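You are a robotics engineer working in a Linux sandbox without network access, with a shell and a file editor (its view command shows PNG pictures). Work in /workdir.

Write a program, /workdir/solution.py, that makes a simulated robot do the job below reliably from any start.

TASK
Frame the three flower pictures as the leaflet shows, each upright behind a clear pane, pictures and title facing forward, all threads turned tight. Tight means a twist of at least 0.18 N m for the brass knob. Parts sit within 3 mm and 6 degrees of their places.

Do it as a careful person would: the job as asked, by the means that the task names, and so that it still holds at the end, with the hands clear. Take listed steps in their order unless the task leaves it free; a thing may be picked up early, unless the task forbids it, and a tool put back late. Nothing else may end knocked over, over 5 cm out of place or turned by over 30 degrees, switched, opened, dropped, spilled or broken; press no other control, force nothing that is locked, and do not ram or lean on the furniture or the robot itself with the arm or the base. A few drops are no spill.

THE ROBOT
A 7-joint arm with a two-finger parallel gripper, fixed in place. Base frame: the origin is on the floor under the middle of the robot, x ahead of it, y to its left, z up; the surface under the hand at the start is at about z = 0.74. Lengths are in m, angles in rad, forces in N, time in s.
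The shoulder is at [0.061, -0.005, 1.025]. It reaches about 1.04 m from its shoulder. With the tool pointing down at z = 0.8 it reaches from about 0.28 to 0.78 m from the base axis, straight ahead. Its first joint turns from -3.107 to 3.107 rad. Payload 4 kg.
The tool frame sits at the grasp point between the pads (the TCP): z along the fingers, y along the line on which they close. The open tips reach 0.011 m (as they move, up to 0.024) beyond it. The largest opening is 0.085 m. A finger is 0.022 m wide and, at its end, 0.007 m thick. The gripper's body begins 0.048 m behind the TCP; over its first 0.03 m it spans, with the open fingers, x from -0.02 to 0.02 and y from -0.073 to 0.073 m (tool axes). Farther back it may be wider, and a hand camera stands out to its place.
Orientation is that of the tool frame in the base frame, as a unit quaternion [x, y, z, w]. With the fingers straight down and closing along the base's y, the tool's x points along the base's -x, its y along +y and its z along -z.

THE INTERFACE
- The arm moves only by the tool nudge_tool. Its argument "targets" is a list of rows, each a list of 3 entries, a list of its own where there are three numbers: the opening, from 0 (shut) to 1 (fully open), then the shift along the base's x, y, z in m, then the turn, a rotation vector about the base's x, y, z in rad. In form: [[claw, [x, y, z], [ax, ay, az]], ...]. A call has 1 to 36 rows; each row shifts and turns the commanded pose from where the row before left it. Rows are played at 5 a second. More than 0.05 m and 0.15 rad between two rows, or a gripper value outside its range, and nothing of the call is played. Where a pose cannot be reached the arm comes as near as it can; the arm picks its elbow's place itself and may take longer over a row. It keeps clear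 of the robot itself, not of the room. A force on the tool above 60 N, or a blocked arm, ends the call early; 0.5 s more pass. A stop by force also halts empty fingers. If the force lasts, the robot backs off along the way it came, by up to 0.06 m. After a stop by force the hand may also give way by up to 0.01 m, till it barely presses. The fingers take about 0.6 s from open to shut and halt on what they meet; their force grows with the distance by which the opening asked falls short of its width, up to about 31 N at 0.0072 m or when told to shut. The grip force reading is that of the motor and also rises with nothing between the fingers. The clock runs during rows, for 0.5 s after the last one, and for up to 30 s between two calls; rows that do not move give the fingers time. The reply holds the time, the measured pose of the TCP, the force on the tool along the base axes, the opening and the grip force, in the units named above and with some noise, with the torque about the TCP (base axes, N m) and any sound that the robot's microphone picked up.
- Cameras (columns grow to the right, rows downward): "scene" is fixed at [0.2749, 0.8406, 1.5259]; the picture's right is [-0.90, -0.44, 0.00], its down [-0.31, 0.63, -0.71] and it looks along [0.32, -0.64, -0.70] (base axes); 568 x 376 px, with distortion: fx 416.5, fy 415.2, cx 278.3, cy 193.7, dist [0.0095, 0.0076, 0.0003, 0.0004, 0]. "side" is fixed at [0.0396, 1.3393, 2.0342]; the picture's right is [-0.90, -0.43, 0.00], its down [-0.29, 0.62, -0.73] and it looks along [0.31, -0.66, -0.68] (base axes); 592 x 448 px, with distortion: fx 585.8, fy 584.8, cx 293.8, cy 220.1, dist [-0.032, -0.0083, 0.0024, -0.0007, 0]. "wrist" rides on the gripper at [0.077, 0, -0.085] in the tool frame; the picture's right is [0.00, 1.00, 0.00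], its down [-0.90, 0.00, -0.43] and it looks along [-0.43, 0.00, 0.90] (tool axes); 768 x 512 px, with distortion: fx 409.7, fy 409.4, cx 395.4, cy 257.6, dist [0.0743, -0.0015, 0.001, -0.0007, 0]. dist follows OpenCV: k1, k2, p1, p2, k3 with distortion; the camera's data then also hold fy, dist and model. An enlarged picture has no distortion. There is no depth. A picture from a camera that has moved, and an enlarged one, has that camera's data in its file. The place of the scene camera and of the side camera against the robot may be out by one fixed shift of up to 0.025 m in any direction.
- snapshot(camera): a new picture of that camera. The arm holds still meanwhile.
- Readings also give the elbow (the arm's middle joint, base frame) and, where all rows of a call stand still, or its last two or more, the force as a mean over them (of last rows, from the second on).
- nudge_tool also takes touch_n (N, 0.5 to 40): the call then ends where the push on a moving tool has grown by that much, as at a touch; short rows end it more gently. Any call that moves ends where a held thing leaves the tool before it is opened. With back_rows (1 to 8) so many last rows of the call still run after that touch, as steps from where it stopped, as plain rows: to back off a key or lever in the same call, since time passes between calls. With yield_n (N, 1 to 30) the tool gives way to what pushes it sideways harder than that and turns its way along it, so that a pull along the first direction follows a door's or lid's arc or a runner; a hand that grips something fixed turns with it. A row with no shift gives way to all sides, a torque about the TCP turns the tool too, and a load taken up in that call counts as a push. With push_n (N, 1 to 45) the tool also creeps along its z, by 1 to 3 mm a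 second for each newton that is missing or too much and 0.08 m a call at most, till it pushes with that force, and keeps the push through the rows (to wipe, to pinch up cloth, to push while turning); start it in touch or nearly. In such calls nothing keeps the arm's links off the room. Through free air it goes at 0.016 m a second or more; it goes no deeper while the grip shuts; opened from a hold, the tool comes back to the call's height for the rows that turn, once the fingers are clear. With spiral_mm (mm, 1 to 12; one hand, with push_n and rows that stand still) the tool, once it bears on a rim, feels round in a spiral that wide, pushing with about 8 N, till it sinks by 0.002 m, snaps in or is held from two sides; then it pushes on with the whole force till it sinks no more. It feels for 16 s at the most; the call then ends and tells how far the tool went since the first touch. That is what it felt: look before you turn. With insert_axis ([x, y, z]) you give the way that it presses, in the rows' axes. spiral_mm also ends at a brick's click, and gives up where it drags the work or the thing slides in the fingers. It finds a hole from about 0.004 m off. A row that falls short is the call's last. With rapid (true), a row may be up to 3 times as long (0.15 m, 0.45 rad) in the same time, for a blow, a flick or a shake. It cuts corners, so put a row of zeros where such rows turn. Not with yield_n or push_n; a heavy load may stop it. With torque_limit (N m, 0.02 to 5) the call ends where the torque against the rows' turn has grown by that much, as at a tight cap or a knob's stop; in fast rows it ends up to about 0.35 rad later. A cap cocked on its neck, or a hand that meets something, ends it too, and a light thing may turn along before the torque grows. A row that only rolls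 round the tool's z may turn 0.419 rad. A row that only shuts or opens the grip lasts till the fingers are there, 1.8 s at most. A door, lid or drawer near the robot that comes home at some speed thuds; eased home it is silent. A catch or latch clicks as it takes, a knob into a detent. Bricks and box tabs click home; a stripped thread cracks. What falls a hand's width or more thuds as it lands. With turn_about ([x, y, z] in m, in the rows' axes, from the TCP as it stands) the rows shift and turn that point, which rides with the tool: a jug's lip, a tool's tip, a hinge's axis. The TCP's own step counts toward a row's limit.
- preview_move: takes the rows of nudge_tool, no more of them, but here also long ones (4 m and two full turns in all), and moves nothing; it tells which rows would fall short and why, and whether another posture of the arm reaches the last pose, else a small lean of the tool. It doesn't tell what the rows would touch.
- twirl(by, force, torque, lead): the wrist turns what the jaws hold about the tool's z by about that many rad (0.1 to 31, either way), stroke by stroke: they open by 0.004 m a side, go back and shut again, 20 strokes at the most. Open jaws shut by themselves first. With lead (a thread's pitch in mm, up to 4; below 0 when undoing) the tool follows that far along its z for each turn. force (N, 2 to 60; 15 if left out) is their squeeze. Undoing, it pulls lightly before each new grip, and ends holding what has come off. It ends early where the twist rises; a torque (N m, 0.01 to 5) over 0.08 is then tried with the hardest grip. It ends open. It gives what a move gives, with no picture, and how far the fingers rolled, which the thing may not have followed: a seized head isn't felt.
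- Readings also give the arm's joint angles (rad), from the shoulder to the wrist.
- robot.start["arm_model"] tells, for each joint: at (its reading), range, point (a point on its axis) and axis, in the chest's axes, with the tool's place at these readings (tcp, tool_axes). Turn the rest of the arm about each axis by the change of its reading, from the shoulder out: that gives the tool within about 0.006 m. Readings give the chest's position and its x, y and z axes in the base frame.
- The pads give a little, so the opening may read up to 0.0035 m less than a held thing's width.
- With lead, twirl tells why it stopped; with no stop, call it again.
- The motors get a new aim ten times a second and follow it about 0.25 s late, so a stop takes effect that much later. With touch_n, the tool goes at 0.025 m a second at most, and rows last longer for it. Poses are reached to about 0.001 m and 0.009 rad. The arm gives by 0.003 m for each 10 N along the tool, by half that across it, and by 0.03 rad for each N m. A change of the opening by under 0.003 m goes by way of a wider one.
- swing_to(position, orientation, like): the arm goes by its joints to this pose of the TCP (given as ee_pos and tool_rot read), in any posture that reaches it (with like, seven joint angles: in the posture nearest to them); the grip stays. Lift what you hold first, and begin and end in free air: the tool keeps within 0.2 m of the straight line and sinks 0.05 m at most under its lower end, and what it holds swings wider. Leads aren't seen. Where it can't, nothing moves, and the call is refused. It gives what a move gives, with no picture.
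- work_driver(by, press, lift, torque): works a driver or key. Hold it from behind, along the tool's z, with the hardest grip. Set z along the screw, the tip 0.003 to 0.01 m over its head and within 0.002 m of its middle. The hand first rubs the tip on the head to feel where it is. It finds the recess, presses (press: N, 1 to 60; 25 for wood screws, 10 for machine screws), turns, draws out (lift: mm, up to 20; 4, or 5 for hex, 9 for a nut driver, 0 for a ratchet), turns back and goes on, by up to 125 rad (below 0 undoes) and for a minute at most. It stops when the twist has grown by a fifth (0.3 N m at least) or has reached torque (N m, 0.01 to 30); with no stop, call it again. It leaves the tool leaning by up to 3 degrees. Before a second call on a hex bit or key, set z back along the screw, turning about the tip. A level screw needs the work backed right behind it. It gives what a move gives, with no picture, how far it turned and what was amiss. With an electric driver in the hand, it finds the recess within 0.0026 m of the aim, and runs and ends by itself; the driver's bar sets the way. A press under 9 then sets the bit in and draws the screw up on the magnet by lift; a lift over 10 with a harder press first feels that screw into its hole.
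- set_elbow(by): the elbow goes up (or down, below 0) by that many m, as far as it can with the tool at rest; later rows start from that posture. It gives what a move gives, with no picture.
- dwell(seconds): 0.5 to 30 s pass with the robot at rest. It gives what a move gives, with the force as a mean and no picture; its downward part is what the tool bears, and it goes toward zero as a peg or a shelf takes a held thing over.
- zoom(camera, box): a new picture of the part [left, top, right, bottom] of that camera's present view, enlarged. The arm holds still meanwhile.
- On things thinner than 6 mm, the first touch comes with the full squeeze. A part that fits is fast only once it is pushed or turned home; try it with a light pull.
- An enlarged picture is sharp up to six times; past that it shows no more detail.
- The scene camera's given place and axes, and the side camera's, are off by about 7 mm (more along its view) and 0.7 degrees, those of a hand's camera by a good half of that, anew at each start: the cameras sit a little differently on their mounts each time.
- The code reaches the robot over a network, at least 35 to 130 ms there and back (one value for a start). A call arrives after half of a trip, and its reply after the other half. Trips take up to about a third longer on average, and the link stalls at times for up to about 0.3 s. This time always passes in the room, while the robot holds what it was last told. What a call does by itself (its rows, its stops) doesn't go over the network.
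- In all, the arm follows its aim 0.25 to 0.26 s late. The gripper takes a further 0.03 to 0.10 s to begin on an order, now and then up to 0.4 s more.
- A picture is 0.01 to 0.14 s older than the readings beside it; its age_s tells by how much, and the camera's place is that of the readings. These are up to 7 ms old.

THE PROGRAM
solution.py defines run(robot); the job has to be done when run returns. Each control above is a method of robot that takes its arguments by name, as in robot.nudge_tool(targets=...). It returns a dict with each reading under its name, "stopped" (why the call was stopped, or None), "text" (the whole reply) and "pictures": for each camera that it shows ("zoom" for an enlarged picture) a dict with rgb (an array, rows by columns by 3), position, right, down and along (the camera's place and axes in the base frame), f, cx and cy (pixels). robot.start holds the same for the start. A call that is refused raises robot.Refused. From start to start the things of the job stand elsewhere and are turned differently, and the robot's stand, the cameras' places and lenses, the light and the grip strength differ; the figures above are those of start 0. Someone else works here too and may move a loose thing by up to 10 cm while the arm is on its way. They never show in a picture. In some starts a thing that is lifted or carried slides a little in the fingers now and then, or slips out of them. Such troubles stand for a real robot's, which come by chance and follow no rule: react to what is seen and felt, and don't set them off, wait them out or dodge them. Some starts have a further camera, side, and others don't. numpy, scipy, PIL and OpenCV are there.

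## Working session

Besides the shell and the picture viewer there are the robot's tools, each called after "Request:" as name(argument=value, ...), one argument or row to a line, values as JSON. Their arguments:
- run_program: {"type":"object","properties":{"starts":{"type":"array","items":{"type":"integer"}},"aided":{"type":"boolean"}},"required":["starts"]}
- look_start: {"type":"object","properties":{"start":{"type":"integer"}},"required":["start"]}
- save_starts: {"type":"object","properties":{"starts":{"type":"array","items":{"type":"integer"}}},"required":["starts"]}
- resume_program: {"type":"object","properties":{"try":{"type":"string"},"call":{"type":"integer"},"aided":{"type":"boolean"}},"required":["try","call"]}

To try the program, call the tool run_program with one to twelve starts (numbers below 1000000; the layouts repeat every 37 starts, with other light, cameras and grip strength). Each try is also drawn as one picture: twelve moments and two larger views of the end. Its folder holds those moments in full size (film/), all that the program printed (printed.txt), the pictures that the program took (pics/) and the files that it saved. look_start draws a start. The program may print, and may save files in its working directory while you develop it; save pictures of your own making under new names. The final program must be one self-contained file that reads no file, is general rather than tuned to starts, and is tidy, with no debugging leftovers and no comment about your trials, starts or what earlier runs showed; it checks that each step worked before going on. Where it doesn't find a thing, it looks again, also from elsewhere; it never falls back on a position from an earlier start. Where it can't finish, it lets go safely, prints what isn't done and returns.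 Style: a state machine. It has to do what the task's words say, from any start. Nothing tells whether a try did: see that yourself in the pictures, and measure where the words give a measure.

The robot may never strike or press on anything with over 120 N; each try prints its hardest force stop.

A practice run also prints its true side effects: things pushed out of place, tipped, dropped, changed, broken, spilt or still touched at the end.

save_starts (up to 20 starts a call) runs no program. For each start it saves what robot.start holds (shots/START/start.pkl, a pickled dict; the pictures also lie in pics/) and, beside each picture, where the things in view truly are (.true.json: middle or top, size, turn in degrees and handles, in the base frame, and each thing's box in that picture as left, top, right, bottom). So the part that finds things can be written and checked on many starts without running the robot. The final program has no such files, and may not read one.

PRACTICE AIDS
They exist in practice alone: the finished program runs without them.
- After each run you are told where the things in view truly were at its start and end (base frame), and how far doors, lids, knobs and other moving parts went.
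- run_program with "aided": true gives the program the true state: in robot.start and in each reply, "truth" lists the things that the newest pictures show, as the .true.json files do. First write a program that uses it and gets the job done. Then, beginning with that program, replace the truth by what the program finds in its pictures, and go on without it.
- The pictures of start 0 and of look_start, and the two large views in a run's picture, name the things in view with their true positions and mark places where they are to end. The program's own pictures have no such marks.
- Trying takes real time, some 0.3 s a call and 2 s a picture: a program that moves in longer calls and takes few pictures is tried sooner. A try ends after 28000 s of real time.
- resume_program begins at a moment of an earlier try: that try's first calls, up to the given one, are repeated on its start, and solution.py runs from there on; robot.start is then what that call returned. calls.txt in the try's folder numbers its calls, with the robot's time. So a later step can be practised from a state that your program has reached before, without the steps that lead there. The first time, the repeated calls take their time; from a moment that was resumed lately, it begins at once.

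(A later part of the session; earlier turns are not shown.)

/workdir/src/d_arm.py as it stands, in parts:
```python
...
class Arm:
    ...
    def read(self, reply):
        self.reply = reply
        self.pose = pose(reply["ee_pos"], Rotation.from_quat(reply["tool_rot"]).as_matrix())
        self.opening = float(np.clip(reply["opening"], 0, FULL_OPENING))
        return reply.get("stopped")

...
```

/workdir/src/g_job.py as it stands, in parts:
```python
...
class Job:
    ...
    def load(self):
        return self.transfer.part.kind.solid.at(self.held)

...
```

```bash
cd /workdir; ls runs/015_start5; cat runs/015_start5/printed.txt | tail -20; grep -n "firm\|torque\|down\|pull" runs/015_start5/notes.txt | head -60 | cut -c1-220
```

```text
calls.txt
dev.pkl
film
film.png
notes.txt
pics
printed.txt
solution.py
Stopped: the knob does not get tight. Not done: knob, knob, title plate
266:#418 t758    down 0.400 0.397 6.049 [ 1.972 -0.321 -0.277] [0.2, -0.1, 0.3] [-0.04, -0.03, 0.01] 0.027 6.900 None
267:#419 t760 pull True [0.1 0.0 0.0 | -0 2 0] [-0.8, -0.2, 0.4]
269:#424 t778    down 4.596 4.594 5.318 [0.071 0.188 0.966] [-3.3, 2.1, 0.5] [-0.02, -0.01, 0.04] 0.027 10.000 None
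271:#429 t794    down 4.625 4.625 4.582 [ 0.345 -0.717  1.305] [0.5, 0.4, 0.2] [-0.01, 0.04, 0.0] 0.027 9.000 None
273:#434 t810    down 4.617 4.613 3.848 [0.663 0.432 1.067] [-2.7, -0.2, -0.3] [-0.01, 0.07, 0.0] 0.027 9.500 None
275:#439 t828    down 4.625 4.623 3.112 [ 0.034 -0.534  0.615] [-0.4, 1.1, -0.8] [-0.01, -0.05, -0.02] 0.027 9.700 None
277:#444 t846    down 4.617 4.616 2.377 [0.268 0.169 1.092] [-1.5, -0.5, -0.5] [0.0, -0.03, 0.04] 0.027 8.900 None
279:#449 t863    down 4.631 4.635 1.640 [ 0.189 -0.186  0.97 ] [-0.3, 0.0, -0.3] [0.01, 0.04, 0.01] 0.027 9.400 None
281:#454 t880    down 4.618 4.618 0.905 [0.001 0.454 0.895] [-3.0, 1.1, 0.0] [-0.04, 0.0, 0.03] 0.027 9.100 None
283:#459 t898    down 4.601 4.599 0.174 [-0.137 -0.051  1.25 ] [-0.5, 1.2, 1.0] [-0.03, -0.04, -0.01] 0.027 9.700 None
285:#464 t909    down 4.594 1.106 -0.002 [-0.176  0.361  0.664] [0.8, -0.4, -0.2] [0.09, 0.16, -0.01] 0.028 13.200 stopped in row 4: the torque grew by the amount asked; the commanded pose is now the measured one
288:#473 t922    firm stopped in row 10: the torque grew by the amount asked; the commanded pose is now the measured one 0.412 [-0.32  -0.368  0.809] [-1.5, 0.0, 0.4] [0.15, 0.03, -0.05] 0.026 [ 0.     0.003 -0.01 ]
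289:#477 t926 torque -0.002
291:#482 t933    down 4.641 0.040 -0.009 [ 0.381 -1.189  0.223] [0.1, -0.1, 0.4] [-0.03, 0.01, -0.04] 0.027 11.200 stopped in row 1: the torque grew by the amount asked; the commanded pose is now the measured one
294:#491 t946    firm stopped in row 7: the torque grew by the amount asked; the commanded pose is now the measured one 0.531 [ 0.325 -0.211  0.492] [0.1, -0.5, -0.1] [-0.02, 0.03, -0.16] 0.026 [-0.013 -0.013  0.005]
295:#495 t950 torque -0.035
297:#500 t957    down 4.643 0.049 -0.017 [-0.247 -0.606  0.225] [0.6, -0.7, 0.1] [0.02, 0.07, -0.1] 0.028 11.400 stopped in row 1: the torque grew by the amount asked; the commanded pose is now the measured one
300:#509 t968    firm stopped in row 4: the torque grew by the amount asked; the commanded pose is now the measured one 0.653 [ 0.463 -0.166  0.359] [-1.0, 0.8, -0.2] [0.39, 0.24, -0.17] 0.026 [ 0.01  -0.007  0.002]
301:#513 t972 torque -0.057
303:#518 t978    down 4.651 0.011 -0.018 [-0.052 -0.701 -0.456] [0.2, 0.3, 0.5] [0.01, 0.04, -0.1] 0.028 11.700 stopped in row 1: the torque grew by the amount asked; the commanded pose is now the measured one
306:#527 t989    firm stopped in row 2: the torque grew by the amount asked; the commanded pose is now the measured one 0.737 [ 0.42  -0.575 -0.085] [0.2, -0.9, 0.0] [0.35, 0.33, -0.16] 0.027 [-0.005  0.003 -0.01 ]
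307:#531 t993 torque -0.070
309:#536 t999    down 4.658 0.013 -0.021 [ 0.012 -0.375 -0.616] [1.8, 0.8, 1.4] [0.02, 0.04, -0.1] 0.028 11.400 stopped in row 1: the torque grew by the amount asked; the commanded pose is now the measured one
312:#545 t1010    firm stopped in row 3: the torque grew by the amount asked; the commanded pose is now the measured one 0.731 [ 0.517 -0.12  -0.043] [-1.1, 1.6, -0.3] [0.42, 0.21, -0.12] 0.026 [0.008 0.007 0.02 ]
313:#549 t1014 torque -0.100
315:#554 t1020    down 4.646 0.030 -0.025 [ 0.166 -0.857 -0.202] [1.6, 1.8, 0.7] [0.07, 0.06, -0.14] 0.028 12.000 stopped in row 1: the torque grew by the amount asked; the commanded pose is now the measured one
318:#563 t1030    firm stopped in row 3: the torque grew by the amount asked; the commanded pose is now the measured one 0.721 [ 0.288 -0.653  0.567] [-0.2, -0.1, -0.2] [0.2, 0.13, -0.16] 0.026 [-0.013  0.01  -0.005]
319:#567 t1035 torque -0.050
321:#572 t1041    down 4.657 0.008 -0.027 [-1.83   0.784 -0.35 ] [1.7, 0.3, 0.5] [0.05, 0.05, -0.1] 0.027 11.600 stopped in row 1: the torque grew by the amount asked; the commanded pose is now the measured one
324:#581 t1051    firm stopped in row 3: the torque grew by the amount asked; the commanded pose is now the measured one 0.728 [ 0.337 -0.791  0.175] [-0.1, 1.6, 0.5] [0.16, 0.15, -0.15] 0.026 [ 0.013 -0.013 -0.003]
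325:#585 t1056 torque -0.037
327:#590 t1062    down 4.643 0.026 -0.031 [ 0.108 -0.525 -0.261] [0.6, 0.4, 0.7] [0.04, 0.06, -0.14] 0.028 11.900 stopped in row 1: the torque grew by the amount asked; the commanded pose is now the measured one
330:#599 t1072    firm stopped in row 3: the torque grew by the amount asked; the commanded pose is now the measured one 0.728 [ 0.993 -0.314  0.699] [-0.6, 0.1, -0.6] [0.32, 0.31, -0.12] 0.026 [ 0.01  -0.005  0.018]
331:#603 t1076 torque -0.065
333:#608 t1082    down 4.636 0.022 -0.034 [-0.786  0.163 -0.232] [1.2, -0.2, 1.6] [0.11, -0.05, -0.13] 0.027 11.800 stopped in row 1: the torque grew by the amount asked; the commanded pose is now the measured one
336:#617 t1094    firm stopped in row 6: the torque grew by the amount asked; the commanded pose is now the measured one 0.581 [ 0.845 -0.722  0.304] [-1.8, 0.7, 0.1] [0.11, 0.02, -0.16] 0.026 [ 0.002 -0.007  0.   ]
337:#621 t1098 torque -0.065
339:#626 t1104    down 4.644 0.033 -0.040 [ 0.191 -0.741 -0.619] [0.9, 1.6, 1.2] [0.02, 0.05, -0.08] 0.027 12.100 stopped in row 1: the torque grew by the amount asked; the commanded pose is now the measured one
342:#635 t1115    firm stopped in row 3: the torque grew by the amount asked; the commanded pose is now the measured one 0.733 [ 0.666 -0.494  0.649] [-1.0, 0.0, 0.2] [0.26, 0.17, -0.18] 0.026 [-0.003 -0.005  0.015]
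343:#639 t1119 torque -0.052
345:#644 t1125    down 4.646 0.036 -0.045 [-0.983 -0.168 -0.259] [1.5, 0.4, 0.2] [0.0, -0.05, -0.08] 0.027 11.200 stopped in row 1: the torque grew by the amount asked; the commanded pose is now the measured one
348:#653 t1135    firm stopped in row 3: the torque grew by the amount asked; the commanded pose is now the measured one 0.723 [ 0.973 -0.569 -0.081] [1.3, 0.1, -0.9] [0.44, 0.26, -0.22] 0.026 [-0.015 -0.018 -0.005]
349:#657 t1140 torque -0.055
360:#679 t1183    down 4.662 0.015 3.328 [0.105 0.612 0.335] [-0.3, 0.2, -0.7] [-0.05, 0.07, -0.08] 0.028 11.700 stopped in row 1: the torque grew by the amount asked; the commanded pose is now the measured one
363:#688 t1193    firm stopped in row 3: the torque grew by the amount asked; the commanded pose is now the measured one 1.211 [1.147 0.066 0.146] [-0.9, -0.3, -0.6] [0.18, 0.19, -0.22] 0.026 [-0.007  0.    -0.007]
364:#692 t1197 torque -0.032
366:#697 t1203    down 4.693 0.021 3.324 [0.001 0.585 0.29 ] [-0.7, 0.7, 0.7] [-0.07, 0.07, -0.14] 0.028 14.900 stopped in row 1: the torque grew by the amount asked; the commanded pose is now the measured one
369:#706 t1213    firm stopped in row 3: the torque grew by the amount asked; the commanded pose is now the measured one 1.199 [ 0.764 -0.189 -0.974] [-0.5, 0.2, 0.1] [0.0, 0.11, -0.21] 0.026 [ 0.007 -0.005 -0.002]
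370:#710 t1217 torque -0.045
372:#715 t1223    down 4.716 0.039 3.318 [ 0.843 -0.064  0.34 ] [-0.3, 0.8, 0.8] [-0.08, 0.13, -0.06] 0.028 13.900 stopped in row 1: the torque grew by the amount asked; the commanded pose is now the measured one
375:#724 t1233    firm stopped in row 3: the torque grew by the amount asked; the commanded pose is now the measured one 1.175 [0.865 0.047 0.476] [0.5, 0.3, -0.2] [0.23, 0.17, -0.21] 0.026 [-0.005 -0.018 -0.   ]
376:#728 t1238 torque -0.010
378:#733 t1243    down 4.706 0.019 3.315 [-0.241  0.661  0.107] [0.0, 1.0, -0.4] [0.05, 0.07, -0.14] 0.027 13.400 stopped in row 1: the torque grew by the amount asked; the commanded pose is now the measured one
381:#742 t1254    firm stopped in row 3: the torque grew by the amount asked; the commanded pose is now the measured one 1.110 [0.677 0.222 0.442] [-0.2, 1.0, -0.6] [-0.06, -0.05, -0.11] 0.026 [ 0.015 -0.005 -0.003]
382:#746 t1258 torque -0.040
384:#751 t1264    down 4.730 0.022 3.312 [ 0.032  0.441 -0.049] [0.5, 1.1, 0.0] [-0.03, 0.0, -0.11] 0.028 13.700 stopped in row 1: the torque grew by the amount asked; the commanded pose is now the measured one
387:#760 t1274    firm stopped in row 3: the torque grew by the amount asked; the commanded pose is now the measured one 1.143 [ 0.6   -0.632 -0.432] [1.5, 1.1, 1.6] [0.11, 0.27, -0.22] 0.026 [ 0.005 -0.     0.013]
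388:#764 t1278 torque -0.050
390:#769 t1284    down 4.720 0.024 3.308 [0.262 0.341 0.596] [0.6, 0.9, 0.7] [-0.09, 0.11, -0.14] 0.027 14.500 stopped in row 1: the torque grew by the amount asked; the commanded pose is now the measured one
393:#778 t1294    firm stopped in row 3: the torque grew by the amount asked; the commanded pose is now the measured one 1.108 [ 0.504 -0.766 -0.016] [-0.7, 0.8, 0.9] [0.18, 0.23, -0.2] 0.026 [-0.007 -0.01   0.003]
```

```bash
cd /workdir; python - <<'E'
import pickle,glob
for f in sorted(glob.glob('runs/*/calls.txt')):
    s=open(f).read()
    if 'twirl' in s: print(f,[l[:200] for l in s.split('\n') if 'twirl' in l][:5])
E
grep -n "twirl\|roll" runs/011_start0/printed.txt | head -20 | cut -c1-400; python - <<'E'
import json
d=json.load(open('/workdir/shots/1/pics/000_scene.true.json'))
print(d.keys())
for t in d['things']: print(t)
E
```

```text
runs/011_start0/calls.txt ['310 590.6 s twirl', '312 661.6 s twirl', '314 731.0 s twirl', '316 786.2 s twirl']
runs/012_start5/calls.txt ['72 194.4 s twirl']
192:#310 t591 twirl knob [ 1.2 -1.8 10.3] yaw -52 F [0.0, 0.2, 0.0] T [0.05, -0.01, 0.0] o 0.0387 0.100  
193:#310 t591 time: 590.6 | ee_pos: [0.6658, 0.1276, 0.941] | tool_rot: [-0.559, 0.829, -0.001, 0.001] | wrist_force: [0.0, 0.2, 0.0] | mean force: [0.05, -0.06, -0.09] | torque: [0.05, -0.01, 0.0] | opening: 0.0387 | grasp_force: 0.1 | joint angles: [0.405, 0.85, 0.492, 0.946, -0.367, 1.417, -1.962] | elbow: [0.3528, 0.1212, 1.2991] | chest position: [0.0001, -0.0, 1.0248] | chest axes: [[1.0, 0.
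195:#312 t662 twirl knob [ 4.2  3.7 12.8] yaw -103 F [-0.4, -0.3, -1.7] T [-0.01, 0.03, -0.03] o 0.0387 0.000  
196:#312 t662 time: 661.6 | ee_pos: [0.6679, 0.134, 0.9435] | tool_rot: [-0.148, 0.989, 0.002, 0.001] | wrist_force: [-0.4, -0.3, -1.7] | mean force: [0.4, -0.19, 0.2] | torque: [-0.01, 0.03, -0.03] | opening: 0.0387 | grasp_force: 0.0 | joint angles: [0.447, 0.873, 0.602, 0.925, -0.457, 1.452, -2.817] | elbow: [0.3557, 0.1329, 1.2932] | chest position: [0.0001, -0.0, 1.0248] | chest axes: [[1.0, 
198:#314 t731 twirl knob [-10.5  10.1  16.1] yaw -104 F [-0.7, -1.0, -0.2] T [-0.01, -0.01, 0.01] o 0.0387 0.000  
199:#314 t731 time: 731.0 | ee_pos: [0.6534, 0.1405, 0.9468] | tool_rot: [-0.141, 0.99, 0.001, -0.006] | wrist_force: [-0.7, -1.0, -0.2] | mean force: [0.03, 0.4, 0.07] | torque: [-0.01, -0.01, 0.01] | opening: 0.0387 | grasp_force: 0.0 | joint angles: [0.478, 0.848, 0.611, 0.969, -0.449, 1.45, -2.84] | elbow: [0.3462, 0.1397, 1.3] | chest position: [0.0001, -0.0, 1.0248] | chest axes: [[1.0, 0.0,
201:#316 t786 twirl knob [-6.4 15.4 23.4] yaw 76 F [0.0, -0.3, 0.1] T [0.02, -0.01, 0.03] o 0.0002 22.300 the grip shut on nothing 
202:#316 t786 time: 786.2 | ee_pos: [0.6604, 0.1466, 0.9541] | tool_rot: [0.99, 0.139, -0.004, 0.001] | wrist_force: [0.0, -0.3, 0.1] | mean force: [-0.25, -0.58, 0.89] | torque: [0.02, -0.01, 0.03] | opening: 0.0002 | grasp_force: 22.3 | joint angles: [0.213, 0.829, -0.065, 0.89, 0.049, 1.433, 0.016] | elbow: [0.3674, 0.0601, 1.3096] | chest position: [0.0001, -0.0, 1.0248] | chest axes: [[1.0, 0
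dict_keys(['time_s', 'things'])
{'name': 'grooved post', 'centre': [0.305, -0.207, 0.766], 'size': [0.022, 0.028, 0.114], 'yaw': -135.0, 'tilt': 90, 'foot_top_z': [0.752, 0.78], 'box': [314, 161, 362, 188]}
{'name': 'grooved post', 'centre': [0.267, -0.245, 0.766], 'size': [0.022, 0.028, 0.114], 'yaw': -135.0, 'tilt': 90, 'foot_top_z': [0.752, 0.78], 'box': [322, 148, 370, 174]}
{'name': 'grooved post', 'centre': [0.228, -0.284, 0.766], 'size': [0.022, 0.028, 0.114], 'yaw': -135.0, 'tilt': 90, 'foot_top_z': [0.752, 0.78], 'box': [329, 136, 376, 161]}
{'name': 'grooved post', 'centre': [0.189, -0.323, 0.766], 'size': [0.022, 0.028, 0.114], 'yaw': -135.0, 'tilt': 90, 'foot_top_z': [0.752, 0.78], 'box': [337, 125, 382, 149]}
{'name': 'fern picture', 'centre': [0.75, 0.12, 0.808], 'size': [0.081, 0.003, 0.112], 'yaw': -135.0, 'tilt': 0, 'foot_top_z': [0.752, 0.864], 'box': [160, 301, 198, 375]}
{'name': 'acrylic pane', 'centre': [0.325, -0.347, 0.808], 'size': [0.081, 0.003, 0.112], 'yaw': -135.0, 'tilt': 0, 'foot_top_z': [0.752, 0.864], 'box': [301, 103, 316, 151]}
{'name': 'rose picture', 'centre': [0.622, 0.148, 0.808], 'size': [0.081, 0.003, 0.112], 'yaw': -135.0, 'tilt': 0, 'foot_top_z': [0.752, 0.864], 'box': [246, 292, 271, 365]}
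{'name': 'acrylic pane', 'centre': [0.364, -0.385, 0.808], 'size': [0.081, 0.003, 0.112], 'yaw': -135.0, 'tilt': 0, 'foot_top_z': [0.752, 0.864], 'box': [282, 99, 296, 146]}
{'name': 'poppy picture', 'centre': [0.771, -0.014, 0.808], 'size': [0.081, 0.003, 0.112], 'yaw': -135.0, 'tilt': 0, 'foot_top_z': [0.752, 0.864], 'box': [133, 245, 171, 311]}
{'name': 'acrylic pane', 'centre': [0.403, -0.424, 0.808], 'size': [0.081, 0.003, 0.112], 'yaw': -135.0, 'tilt': 0, 'foot_top_z': [0.752, 0.864], 'box': [262, 94, 277, 140]}
{'name': 'top rail', 'centre': [0.655, -0.219, 0.759], 'size': [0.324, 0.032, 0.014], 'yaw': -123.0, 'tilt': 0, 'foot_top_z': [0.752, 0.766], 'box': [164, 160, 223, 268]}
{'name': 'title plate', 'centre': [0.502, 0.028, 0.763], 'size': [0.07, 0.003, 0.022], 'yaw': -135.0, 'tilt': 0, 'foot_top_z': [0.752, 0.774], 'box': [291, 255, 306, 287]}
{'name': 'brass knob', 'centre': [0.172, -0.202, 0.755], 'size': [0.026, 0.026, 0.03], 'yaw': 154.0, 'tilt': 0, 'foot_top_z': [0.74, 0.77], 'box': [381, 160, 393, 173]}
{'name': 'brass knob', 'centre': [0.346, -0.176, 0.767], 'size': [0.026, 0.026, 0.03], 'yaw': -9.0, 'tilt': 0, 'foot_top_z': [0.752, 0.782], 'box': [323, 179, 333, 193]}
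{'name': 'frame foot', 'centre': [0.553, -0.164, 0.831], 'size': [0.34, 0.084, 0.158], 'yaw': -135.0, 'tilt': 0, 'foot_top_z': [0.752, 0.91], 'box': [188, 122, 292, 277]}
{'name': 'framing board', 'centre': [0.516, -0.127, 0.753], 'size': [0.82, 0.34, 0.026], 'yaw': -135.0, 'tilt': 0, 'foot_top_z': [0.74, 0.766], 'box': [77, 110, 391, 388]}
```

```bash
cd /workdir; grep -n "twirl" runs/012_start5/printed.txt | cut -c1-1200; grep -n "twirl" -A1 runs/011_start0/printed.txt | grep "time:" | sed 's/.*chest axes//' | cut -c1-600; grep -n "twirl" runs/011_start0/solution.py runs/012_start5/solution.py | head
```

```text
54:#72 t194 twirl head [0.9 1.3 5. ] F [0.1, -0.4, -0.2] T [0.03, 0.02, -0.02] o 0.0397 0.000 [ 0.53  1.    0.04  0.59 -0.03  1.29 -1.13] 
: [[1.0, 0.0, 0.0], [0.0, 1.0, 0.0], [0.0, 0.0, 1.0]] | fingers rolled: 3.002 | strokes: 3
: [[1.0, 0.0, 0.0], [0.0, 1.0, 0.0], [0.0, 0.0, 1.0]] | fingers rolled: 16.581 | strokes: 6
: [[1.0, 0.0, 0.0], [0.0, 1.0, 0.0], [0.0, 0.0, 1.0]] | fingers rolled: 15.708 | strokes: 6
: [[1.0, 0.0, 0.0], [0.0, 1.0, 0.0], [0.0, 0.0, 1.0]] | fingers rolled: 9.425 | strokes: 4 | stopped: the grip shut on nothing
runs/011_start0/solution.py:1083:            arm.read(SPY.twirl(by=3.0 if i==0 else 28,force=10,torque=0.26,lead=1.0)); show('twirl'); note(arm.reply['text']); h=truth()
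runs/012_start5/solution.py:1087:    arm.read(SPY.twirl(by=28,force=10,torque=0.26,lead=1.0)); show('twirl'); note(arm.reply['text'][-200:]); h=truth()
```

```bash
cd /workdir; for r in runs/01[2-5]_start*; do [ -f $r/notes.txt ] && awk -v r=$r '/plan/{p=($0 ~ /top rail/ && $0 ~ /0\.141\]/)} p&&/plan|over|lower|put|SETB/{print r, substr($0,1,170)}' $r/notes.txt; done | cut -c6- | head -90
```

```text
014_start5 #286 t477 plan top rail [-0.125 -0.026  0.007] to [0.    0.    0.141] tilt 55 cost 0.400 fall 0.000
014_start5 #302 t499 over [ 0.5  0.7 28.8] [2. 3. 4.] [-0.4, -0.4, -1.5] [-0.02, 0.01, 0.0] 
014_start5 #303 t500 over [-0.3 -0.  27.7] [0. 4. 4.] [-0.2, -0.3, -1.2] [-0.03, 0.04, 0.02] 
014_start5 #309 t506 put 0.756 [0.6 -0.6 1.0 | -4 -0 2] foot 0.938 [-0.9 0.3 0.0 | -0 -0 1] 0.001
015_start1 #305 t619 plan  top rail [0.103 0.034 0.007] to [0.    0.    0.141] tilt 55 cost 0.400 fall 0.000 0.016
015_start1 #314 t634 SETBACK in grasp the top rail slipped out of the fingers
015_start1 #315 t634 == recover real 999
015_start1 #322 t647 plan  top rail [0.106 0.033 0.007] to [0.    0.    0.141] tilt 55 cost 1.120 fall 0.000 0.016
015_start1 #336 t671 over [-0.6 -0.3 28.1] [-0. -0. -0.] [0.1, 0.5, -1.5] [-0.06, 0.06, 0.01]
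015_start1 #337 t673 lower 0.016 False [ 1.2  0.3 16.4] [ 0.  1. -2.] [-3.1, 1.0, 0.2] [0.02, 0.09, 0.01]
015_start1 #338 t675 lower 0.007 True [ 1.   0.7 14.4] [ 1. -4. -1.] [-1.4, -0.4, -0.3] [0.05, -0.05, -0.16]
015_start1 #341 t678 put 0.922 [1.1 1.5 8.0 | -2 0 -2] foot 0.848 [-0.1 0.3 -0.0 | 0 -0 1] 0.000
015_start1 #341 t678 SETBACK in verify the top rail is not where it was put
015_start1 #341 t678 == recover real 1068
015_start1 #347 t692 plan  top rail [0.001 0.002 0.155] to [0.    0.    0.141] tilt 55 cost 0.000 fall 0.000 0.016
015_start1 #362 t714 over [ 0.4  0.1 28.6] [-2.  5.  3.] [-0.3, 0.0, -2.0] [0.0, 0.01, -0.01]
015_start1 #363 t716 lower 0.016 False [ 0.1  1.2 15.9] [-1.  7.  4.] [2.6, 1.4, 0.3] [0.0, -0.04, 0.11]
015_start1 #364 t717 lower 0.007 True [ 0.6  1.1 12.6] [ 2. -0.  3.] [1.3, 1.8, 1.6] [0.02, -0.05, 0.19]
015_start1 #367 t720 put 0.341 [0.7 -0.1 8.9 | 1 0 1] foot 0.824 [0.1 0.2 -0.0 | 0 -0 1] 0.000
015_start1 #367 t720 SETBACK in verify the top rail is not where it was put
015_start1 #367 t720 == recover real 1126
015_start1 #375 t742 plan  top rail [ 0.    -0.001  0.157] to [0.    0.    0.141] tilt 55 cost 2.400 fall 0.000 0.016
015_start1 #389 t762 over [ 0.6 -1.3 28.5] [ 4. -4. -0.] [-0.6, 0.7, -1.0] [-0.01, -0.02, -0.03]
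015_start1 #390 t763 over [ 0.2 -0.3 28.4] [ 2. -5.  0.] [0.2, 0.5, -1.3] [-0.02, 0.03, 0.02]
015_start1 #391 t764 lower 0.016 True [ 0.5 -0.1 26.4] [ 2. -5.  0.] [0.6, -0.1, 1.8] [-0.14, 0.15, 0.03]
015_start1 #395 t770 over [ 0.5  0.  28.8] [ 4. -4. -0.] [-0.2, -0.1, -0.7] [0.0, 0.01, -0.02]
015_start1 #396 t771 lower 0.016 True [ 0.8  0.6 26.4] [ 4. -6.  2.] [-0.1, -0.2, -0.3] [0.05, -0.04, -0.03]
015_start1 #400 t776 over [-0.2  0.3 29.2] [ 2. -3.  2.] [-0.2, -1.5, -0.3] [-0.02, 0.01, 0.06]
015_start1 #401 t778 lower 0.016 True [-0.4  1.2 26. ] [ 4. -6.  2.] [-0.4, -0.3, 0.1] [-0.04, 0.08, 0.08]
015_start1 #406 t784 over [-0.  1. 29.] [-0. -0. -4.] [0.3, 0.1, -0.8] [0.0, -0.01, 0.0]
015_start1 #407 t785 over [-0.6 -0.5 28.2] [-1. -3. -5.] [0.3, -0.5, -1.5] [0.01, -0.02, 0.01]
015_start1 #408 t787 lower 0.016 False [ 0.2  0.3 16.7] [ 1. -3. -4.] [2.0, 1.3, -1.3] [-0.02, -0.04, 0.01]
015_start1 #409 t788 lower 0.007 True [ 0.2  0.3 15.4] [ 4. -6. -3.] [-0.1, 1.4, 0.5] [-0.07, 0.08, 0.09]
015_start1 #412 t791 put 0.371 [0.2 0.3 8.8 | 3 -0 -2] foot 0.811 [0.3 0.5 -0.0 | -0 0 -1] 0.001
015_start1 #412 t791 SETBACK in verify the top rail is not where it was put
015_start1 #412 t791 == recover real 1210
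015_start1 #425 t815 plan  top rail [ 0.    -0.001  0.155] to [0.001 0.    0.141] tilt 50 cost 2.470 fall 0.000 0.016
015_start1 #439 t835 over [ 1.3 -0.3 28.3] [ 4.  4. -4.] [0.0, -0.5, -1.5] [0.07, -0.02, -0.03]
015_start1 #440 t836 over [ 0.1 -1.  27.9] [ 4.  4. -4.] [0.1, -0.2, -0.5] [0.0, 0.02, -0.01]
015_start1 #441 t837 over [-0.2 -0.3 26.8] [ 4.  4. -4.] [-0.6, -1.0, -1.4] [0.06, -0.03, -0.02]
015_start1 #442 t839 lower 0.016 False [-0.5  0.1 15.3] [ 7.  3. -4.] [-0.5, -0.7, -0.6] [0.05, -0.05, 0.02]
015_start1 #443 t840 lower 0.007 False [ 0.6 -0.  10.3] [ 7. -1. -1.] [-1.9, -0.4, 4.5] [0.1, -0.07, 0.08]
015_start1 #444 t841 lower -0.003 True [ 0.6 -0.3 10.4] [ 6.  2. -1.] [-0.7, 0.9, -0.2] [0.02, -0.04, 0.05]
015_start1 #447 t844 put 0.165 [0.4 -0.0 3.0 | 1 0 -10] foot 0.806 [-0.4 0.1 -0.0 | -0 0 -1] 0.001
015_start1 #447 t844 SETBACK in verify the top rail is not where it was put
015_start1 #447 t844 == recover real 1264
015_start1 #483 t916 plan  top rail [0.001 0.    0.148] to [0.001 0.    0.141] tilt 35 cost 2.500 fall 0.000 0.016
015_start1 #497 t937 over [ 0.  -0.2 28.2] [-1. -2.  1.] [-0.1, -0.8, -1.8] [0.02, 0.03, 0.0]
015_start1 #498 t939 lower 0.016 False [-0.2  0.3 17.2] [ 0. -1.  1.] [-0.4, 0.3, -0.8] [-0.01, 0.01, -0.02]
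015_start1 #499 t941 lower 0.007 True [ 0.4 -0.4 12.5] [ 0. -1.  1.] [-0.5, -0.4, -0.3] [-0.02, 0.02, -0.05]
015_start1 #502 t943 put 0.928 [-0.6 0.0 -2.7 | -1 -0 -2] foot 0.995 [-0.1 0.4 -0.0 | -0 0 -2] 0.001
015_start2 #259 t568 plan  top rail [-0.135  0.004  0.007] to [0.    0.    0.141] tilt 55 cost 0.400 fall 0.000 0.016
015_start2 #274 t594 over [ 0.4 -0.6 29.2] [ 0. -2.  0.] [-0.6, -0.7, -0.2] [-0.02, 0.03, 0.0]
015_start2 #275 t596 lower 0.016 True [ 0.3  0.1 22.9] [ 0. -2.  0.] [-0.3, -0.1, -0.1] [-0.08, 0.01, -0.02]
015_start2 #280 t603 over [ 0.1 -0.1 29.8] [-2.  6.  0.] [0.3, 0.1, -0.7] [-0.03, -0.03, -0.03]
015_start2 #281 t604 lower 0.016 True [-0.1  0.4 23. ] [-2.  6.  0.] [-0.2, 0.3, -0.7] [0.1, -0.03, -0.03]
015_start2 #285 t610 over [-0.1 -0.1 27.9] [-2.  7. -1.] [0.6, 0.3, -0.6] [-0.05, 0.03, 0.0]
015_start2 #286 t612 lower 0.016 True [-0.4 -0.5 22.4] [1. 6. 0.] [-0.5, -0.1, -0.8] [0.04, -0.01, 0.03]
015_start2 #290 t617 over [-0.5 -0.5 29. ] [-1.  7.  2.] [-0.1, 0.0, -0.9] [-0.02, 0.01, -0.03]
015_start2 #291 t619 lower 0.016 True [ 0.4  0.8 22.5] [1. 6. 0.] [0.2, 0.8, 0.6] [0.24, 0.02, 0.06]
015_start2 #295 t624 over [-0.8  0.1 28.9] [-1.  7.  2.] [-0.9, 0.4, -0.7] [0.0, 0.01, -0.01]
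015_start2 #296 t626 lower 0.016 True [-0.3  0.5 22.6] [2. 3. 2.] [0.4, 0.3, 0.7] [0.01, 0.01, 0.03]
015_start2 #297 t628 SETBACK in try_again the top rail does not go in
015_start2 #298 t628 == recover real 1015
015_start2 #304 t635 over [-0.2  0.1  4.3] [-0.  2. -2.] [-0.7, 1.3, -0.5] [-0.05, 0.0, -0.01]
015_start2 #305 t637 lower -0.003 True [ 0.   0.1 -1.3] [ 3.  3. -3.] [-0.3, -0.7, 0.0] [0.08, -0.03, 0.05]
015_start2 #308 t640 put 0.847 [-0.1 0.2 -2.1 | 0 -0 -8] foot 0.932 [0.6 0.8 0.0 | 0 -0 3] 0.001
015_start2 #314 t652 plan  top rail [-0.125 -0.026  0.007] to [ 0.    -0.     0.141] tilt 55 cost 0.760 fall 0.000 0.016
015_start2 #328 t677 over [ 0.5 -0.4 29.5] [-1. -1. -4.] [0.3, -0.1, 0.2] [-0.01, 0.02, 0.01]
015_start2 #329 t679 lower 0.016 False [ 0.1  0.3 15.4] [ 0. -1. -2.] [0.0, 0.2, -1.1] [-0.01, 0.01, 0.03]
015_start2 #330 t680 lower 0.007 False [0.  0.3 8. ] [ 6. -2. -3.] [-1.0, -1.1, 2.5] [0.24, 0.04, 0.01]
015_start2 #331 t682 lower -0.003 True [-0.3  0.2  7.5] [ 4. -2. -3.] [0.6, -0.2, -0.7] [0.01, -0.01, 0.03]
015_start2 #334 t684 put 0.877 [-0.1 0.5 -0.4 | 1 0 -6] foot 0.951 [-0.4 0.6 0.0 | -0 -0 -0] 0.001
015_start5 #288 t558 plan  top rail [-0.125 -0.026  0.007] to [ 0.    -0.     0.141] tilt 55 cost 0.400 fall 0.000 0.016
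015_start5 #303 t581 over [-0.3 -0.4 29.7] [-2. -2.  0.] [0.2, -0.7, -0.5] [-0.03, 0.01, -0.01]
015_start5 #304 t583 lower 0.016 True [ 0.   0.7 23.4] [ 5. -4.  2.] [-0.7, 0.0, 0.0] [-0.01, -0.01, 0.0]
015_start5 #309 t590 over [ 0.7 -0.5 29. ] [-8.  4.  2.] [-0.1, 0.4, -1.5] [-0.05, -0.05, -0.01]
015_start5 #310 t591 over [-0.4 -0.5 27.5] [-7.  3. -0.] [-0.2, 0.2, -1.8] [-0.03, -0.04, 0.0]
015_start5 #311 t592 lower 0.016 True [-0.5 -0.2 24.8] [-12.   1.   0.] [0.0, -0.2, -0.1] [0.1, -0.01, 0.02]
015_start5 #315 t597 over [ 0.  -0.6 29.1] [-3.  6.  1.] [0.5, 0.4, -1.5] [-0.03, 0.0, 0.01]
015_start5 #316 t599 lower 0.016 True [ 0.3 -0.1 24.8] [-8.  5. -1.] [-0.7, 0.1, -0.4] [0.0, -0.02, -0.01]
015_start5 #320 t604 over [ 0.4 -0.1 29.5] [-8.  5. -1.] [0.4, 0.2, -0.2] [-0.05, -0.01, 0.01]
015_start5 #321 t605 lower 0.016 True [-0.3  0.2 24.8] [-8.  5. -1.] [-0.5, -0.2, 0.1] [-0.02, 0.0, -0.04]
015_start5 #325 t610 over [ 0.3 -1.1 29.6] [-9.  4.  0.] [-0.2, -0.1, -0.8] [-0.02, 0.02, 0.01]
015_start5 #326 t611 over [ 0.1  0.9 26.7] [-10.   7.  -1.] [0.1, 0.1, -1.2] [-0.01, 0.03, -0.02]
015_start5 #327 t612 over [ 0.1 -0.6 27.4] [ 6. -6. -0.] [0.4, 0.2, -0.8] [-0.03, 0.0, 0.0]
015_start5 #328 t613 lower 0.016 True [ 0.4 -0.2 25. ] [ 1. -8. -1.] [-0.2, -0.5, 0.5] [-0.03, -0.01, -0.06]
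015_start5 #329 t615 SETBACK in try_again the top rail does not go in
015_start5 #330 t615 == recover real 1018
015_start5 #336 t624 over [ 0.3 -0.6  5. ] [-2.  2. -1.] [-0.6, 0.9, -0.6] [-0.03, -0.03, -0.02]
```

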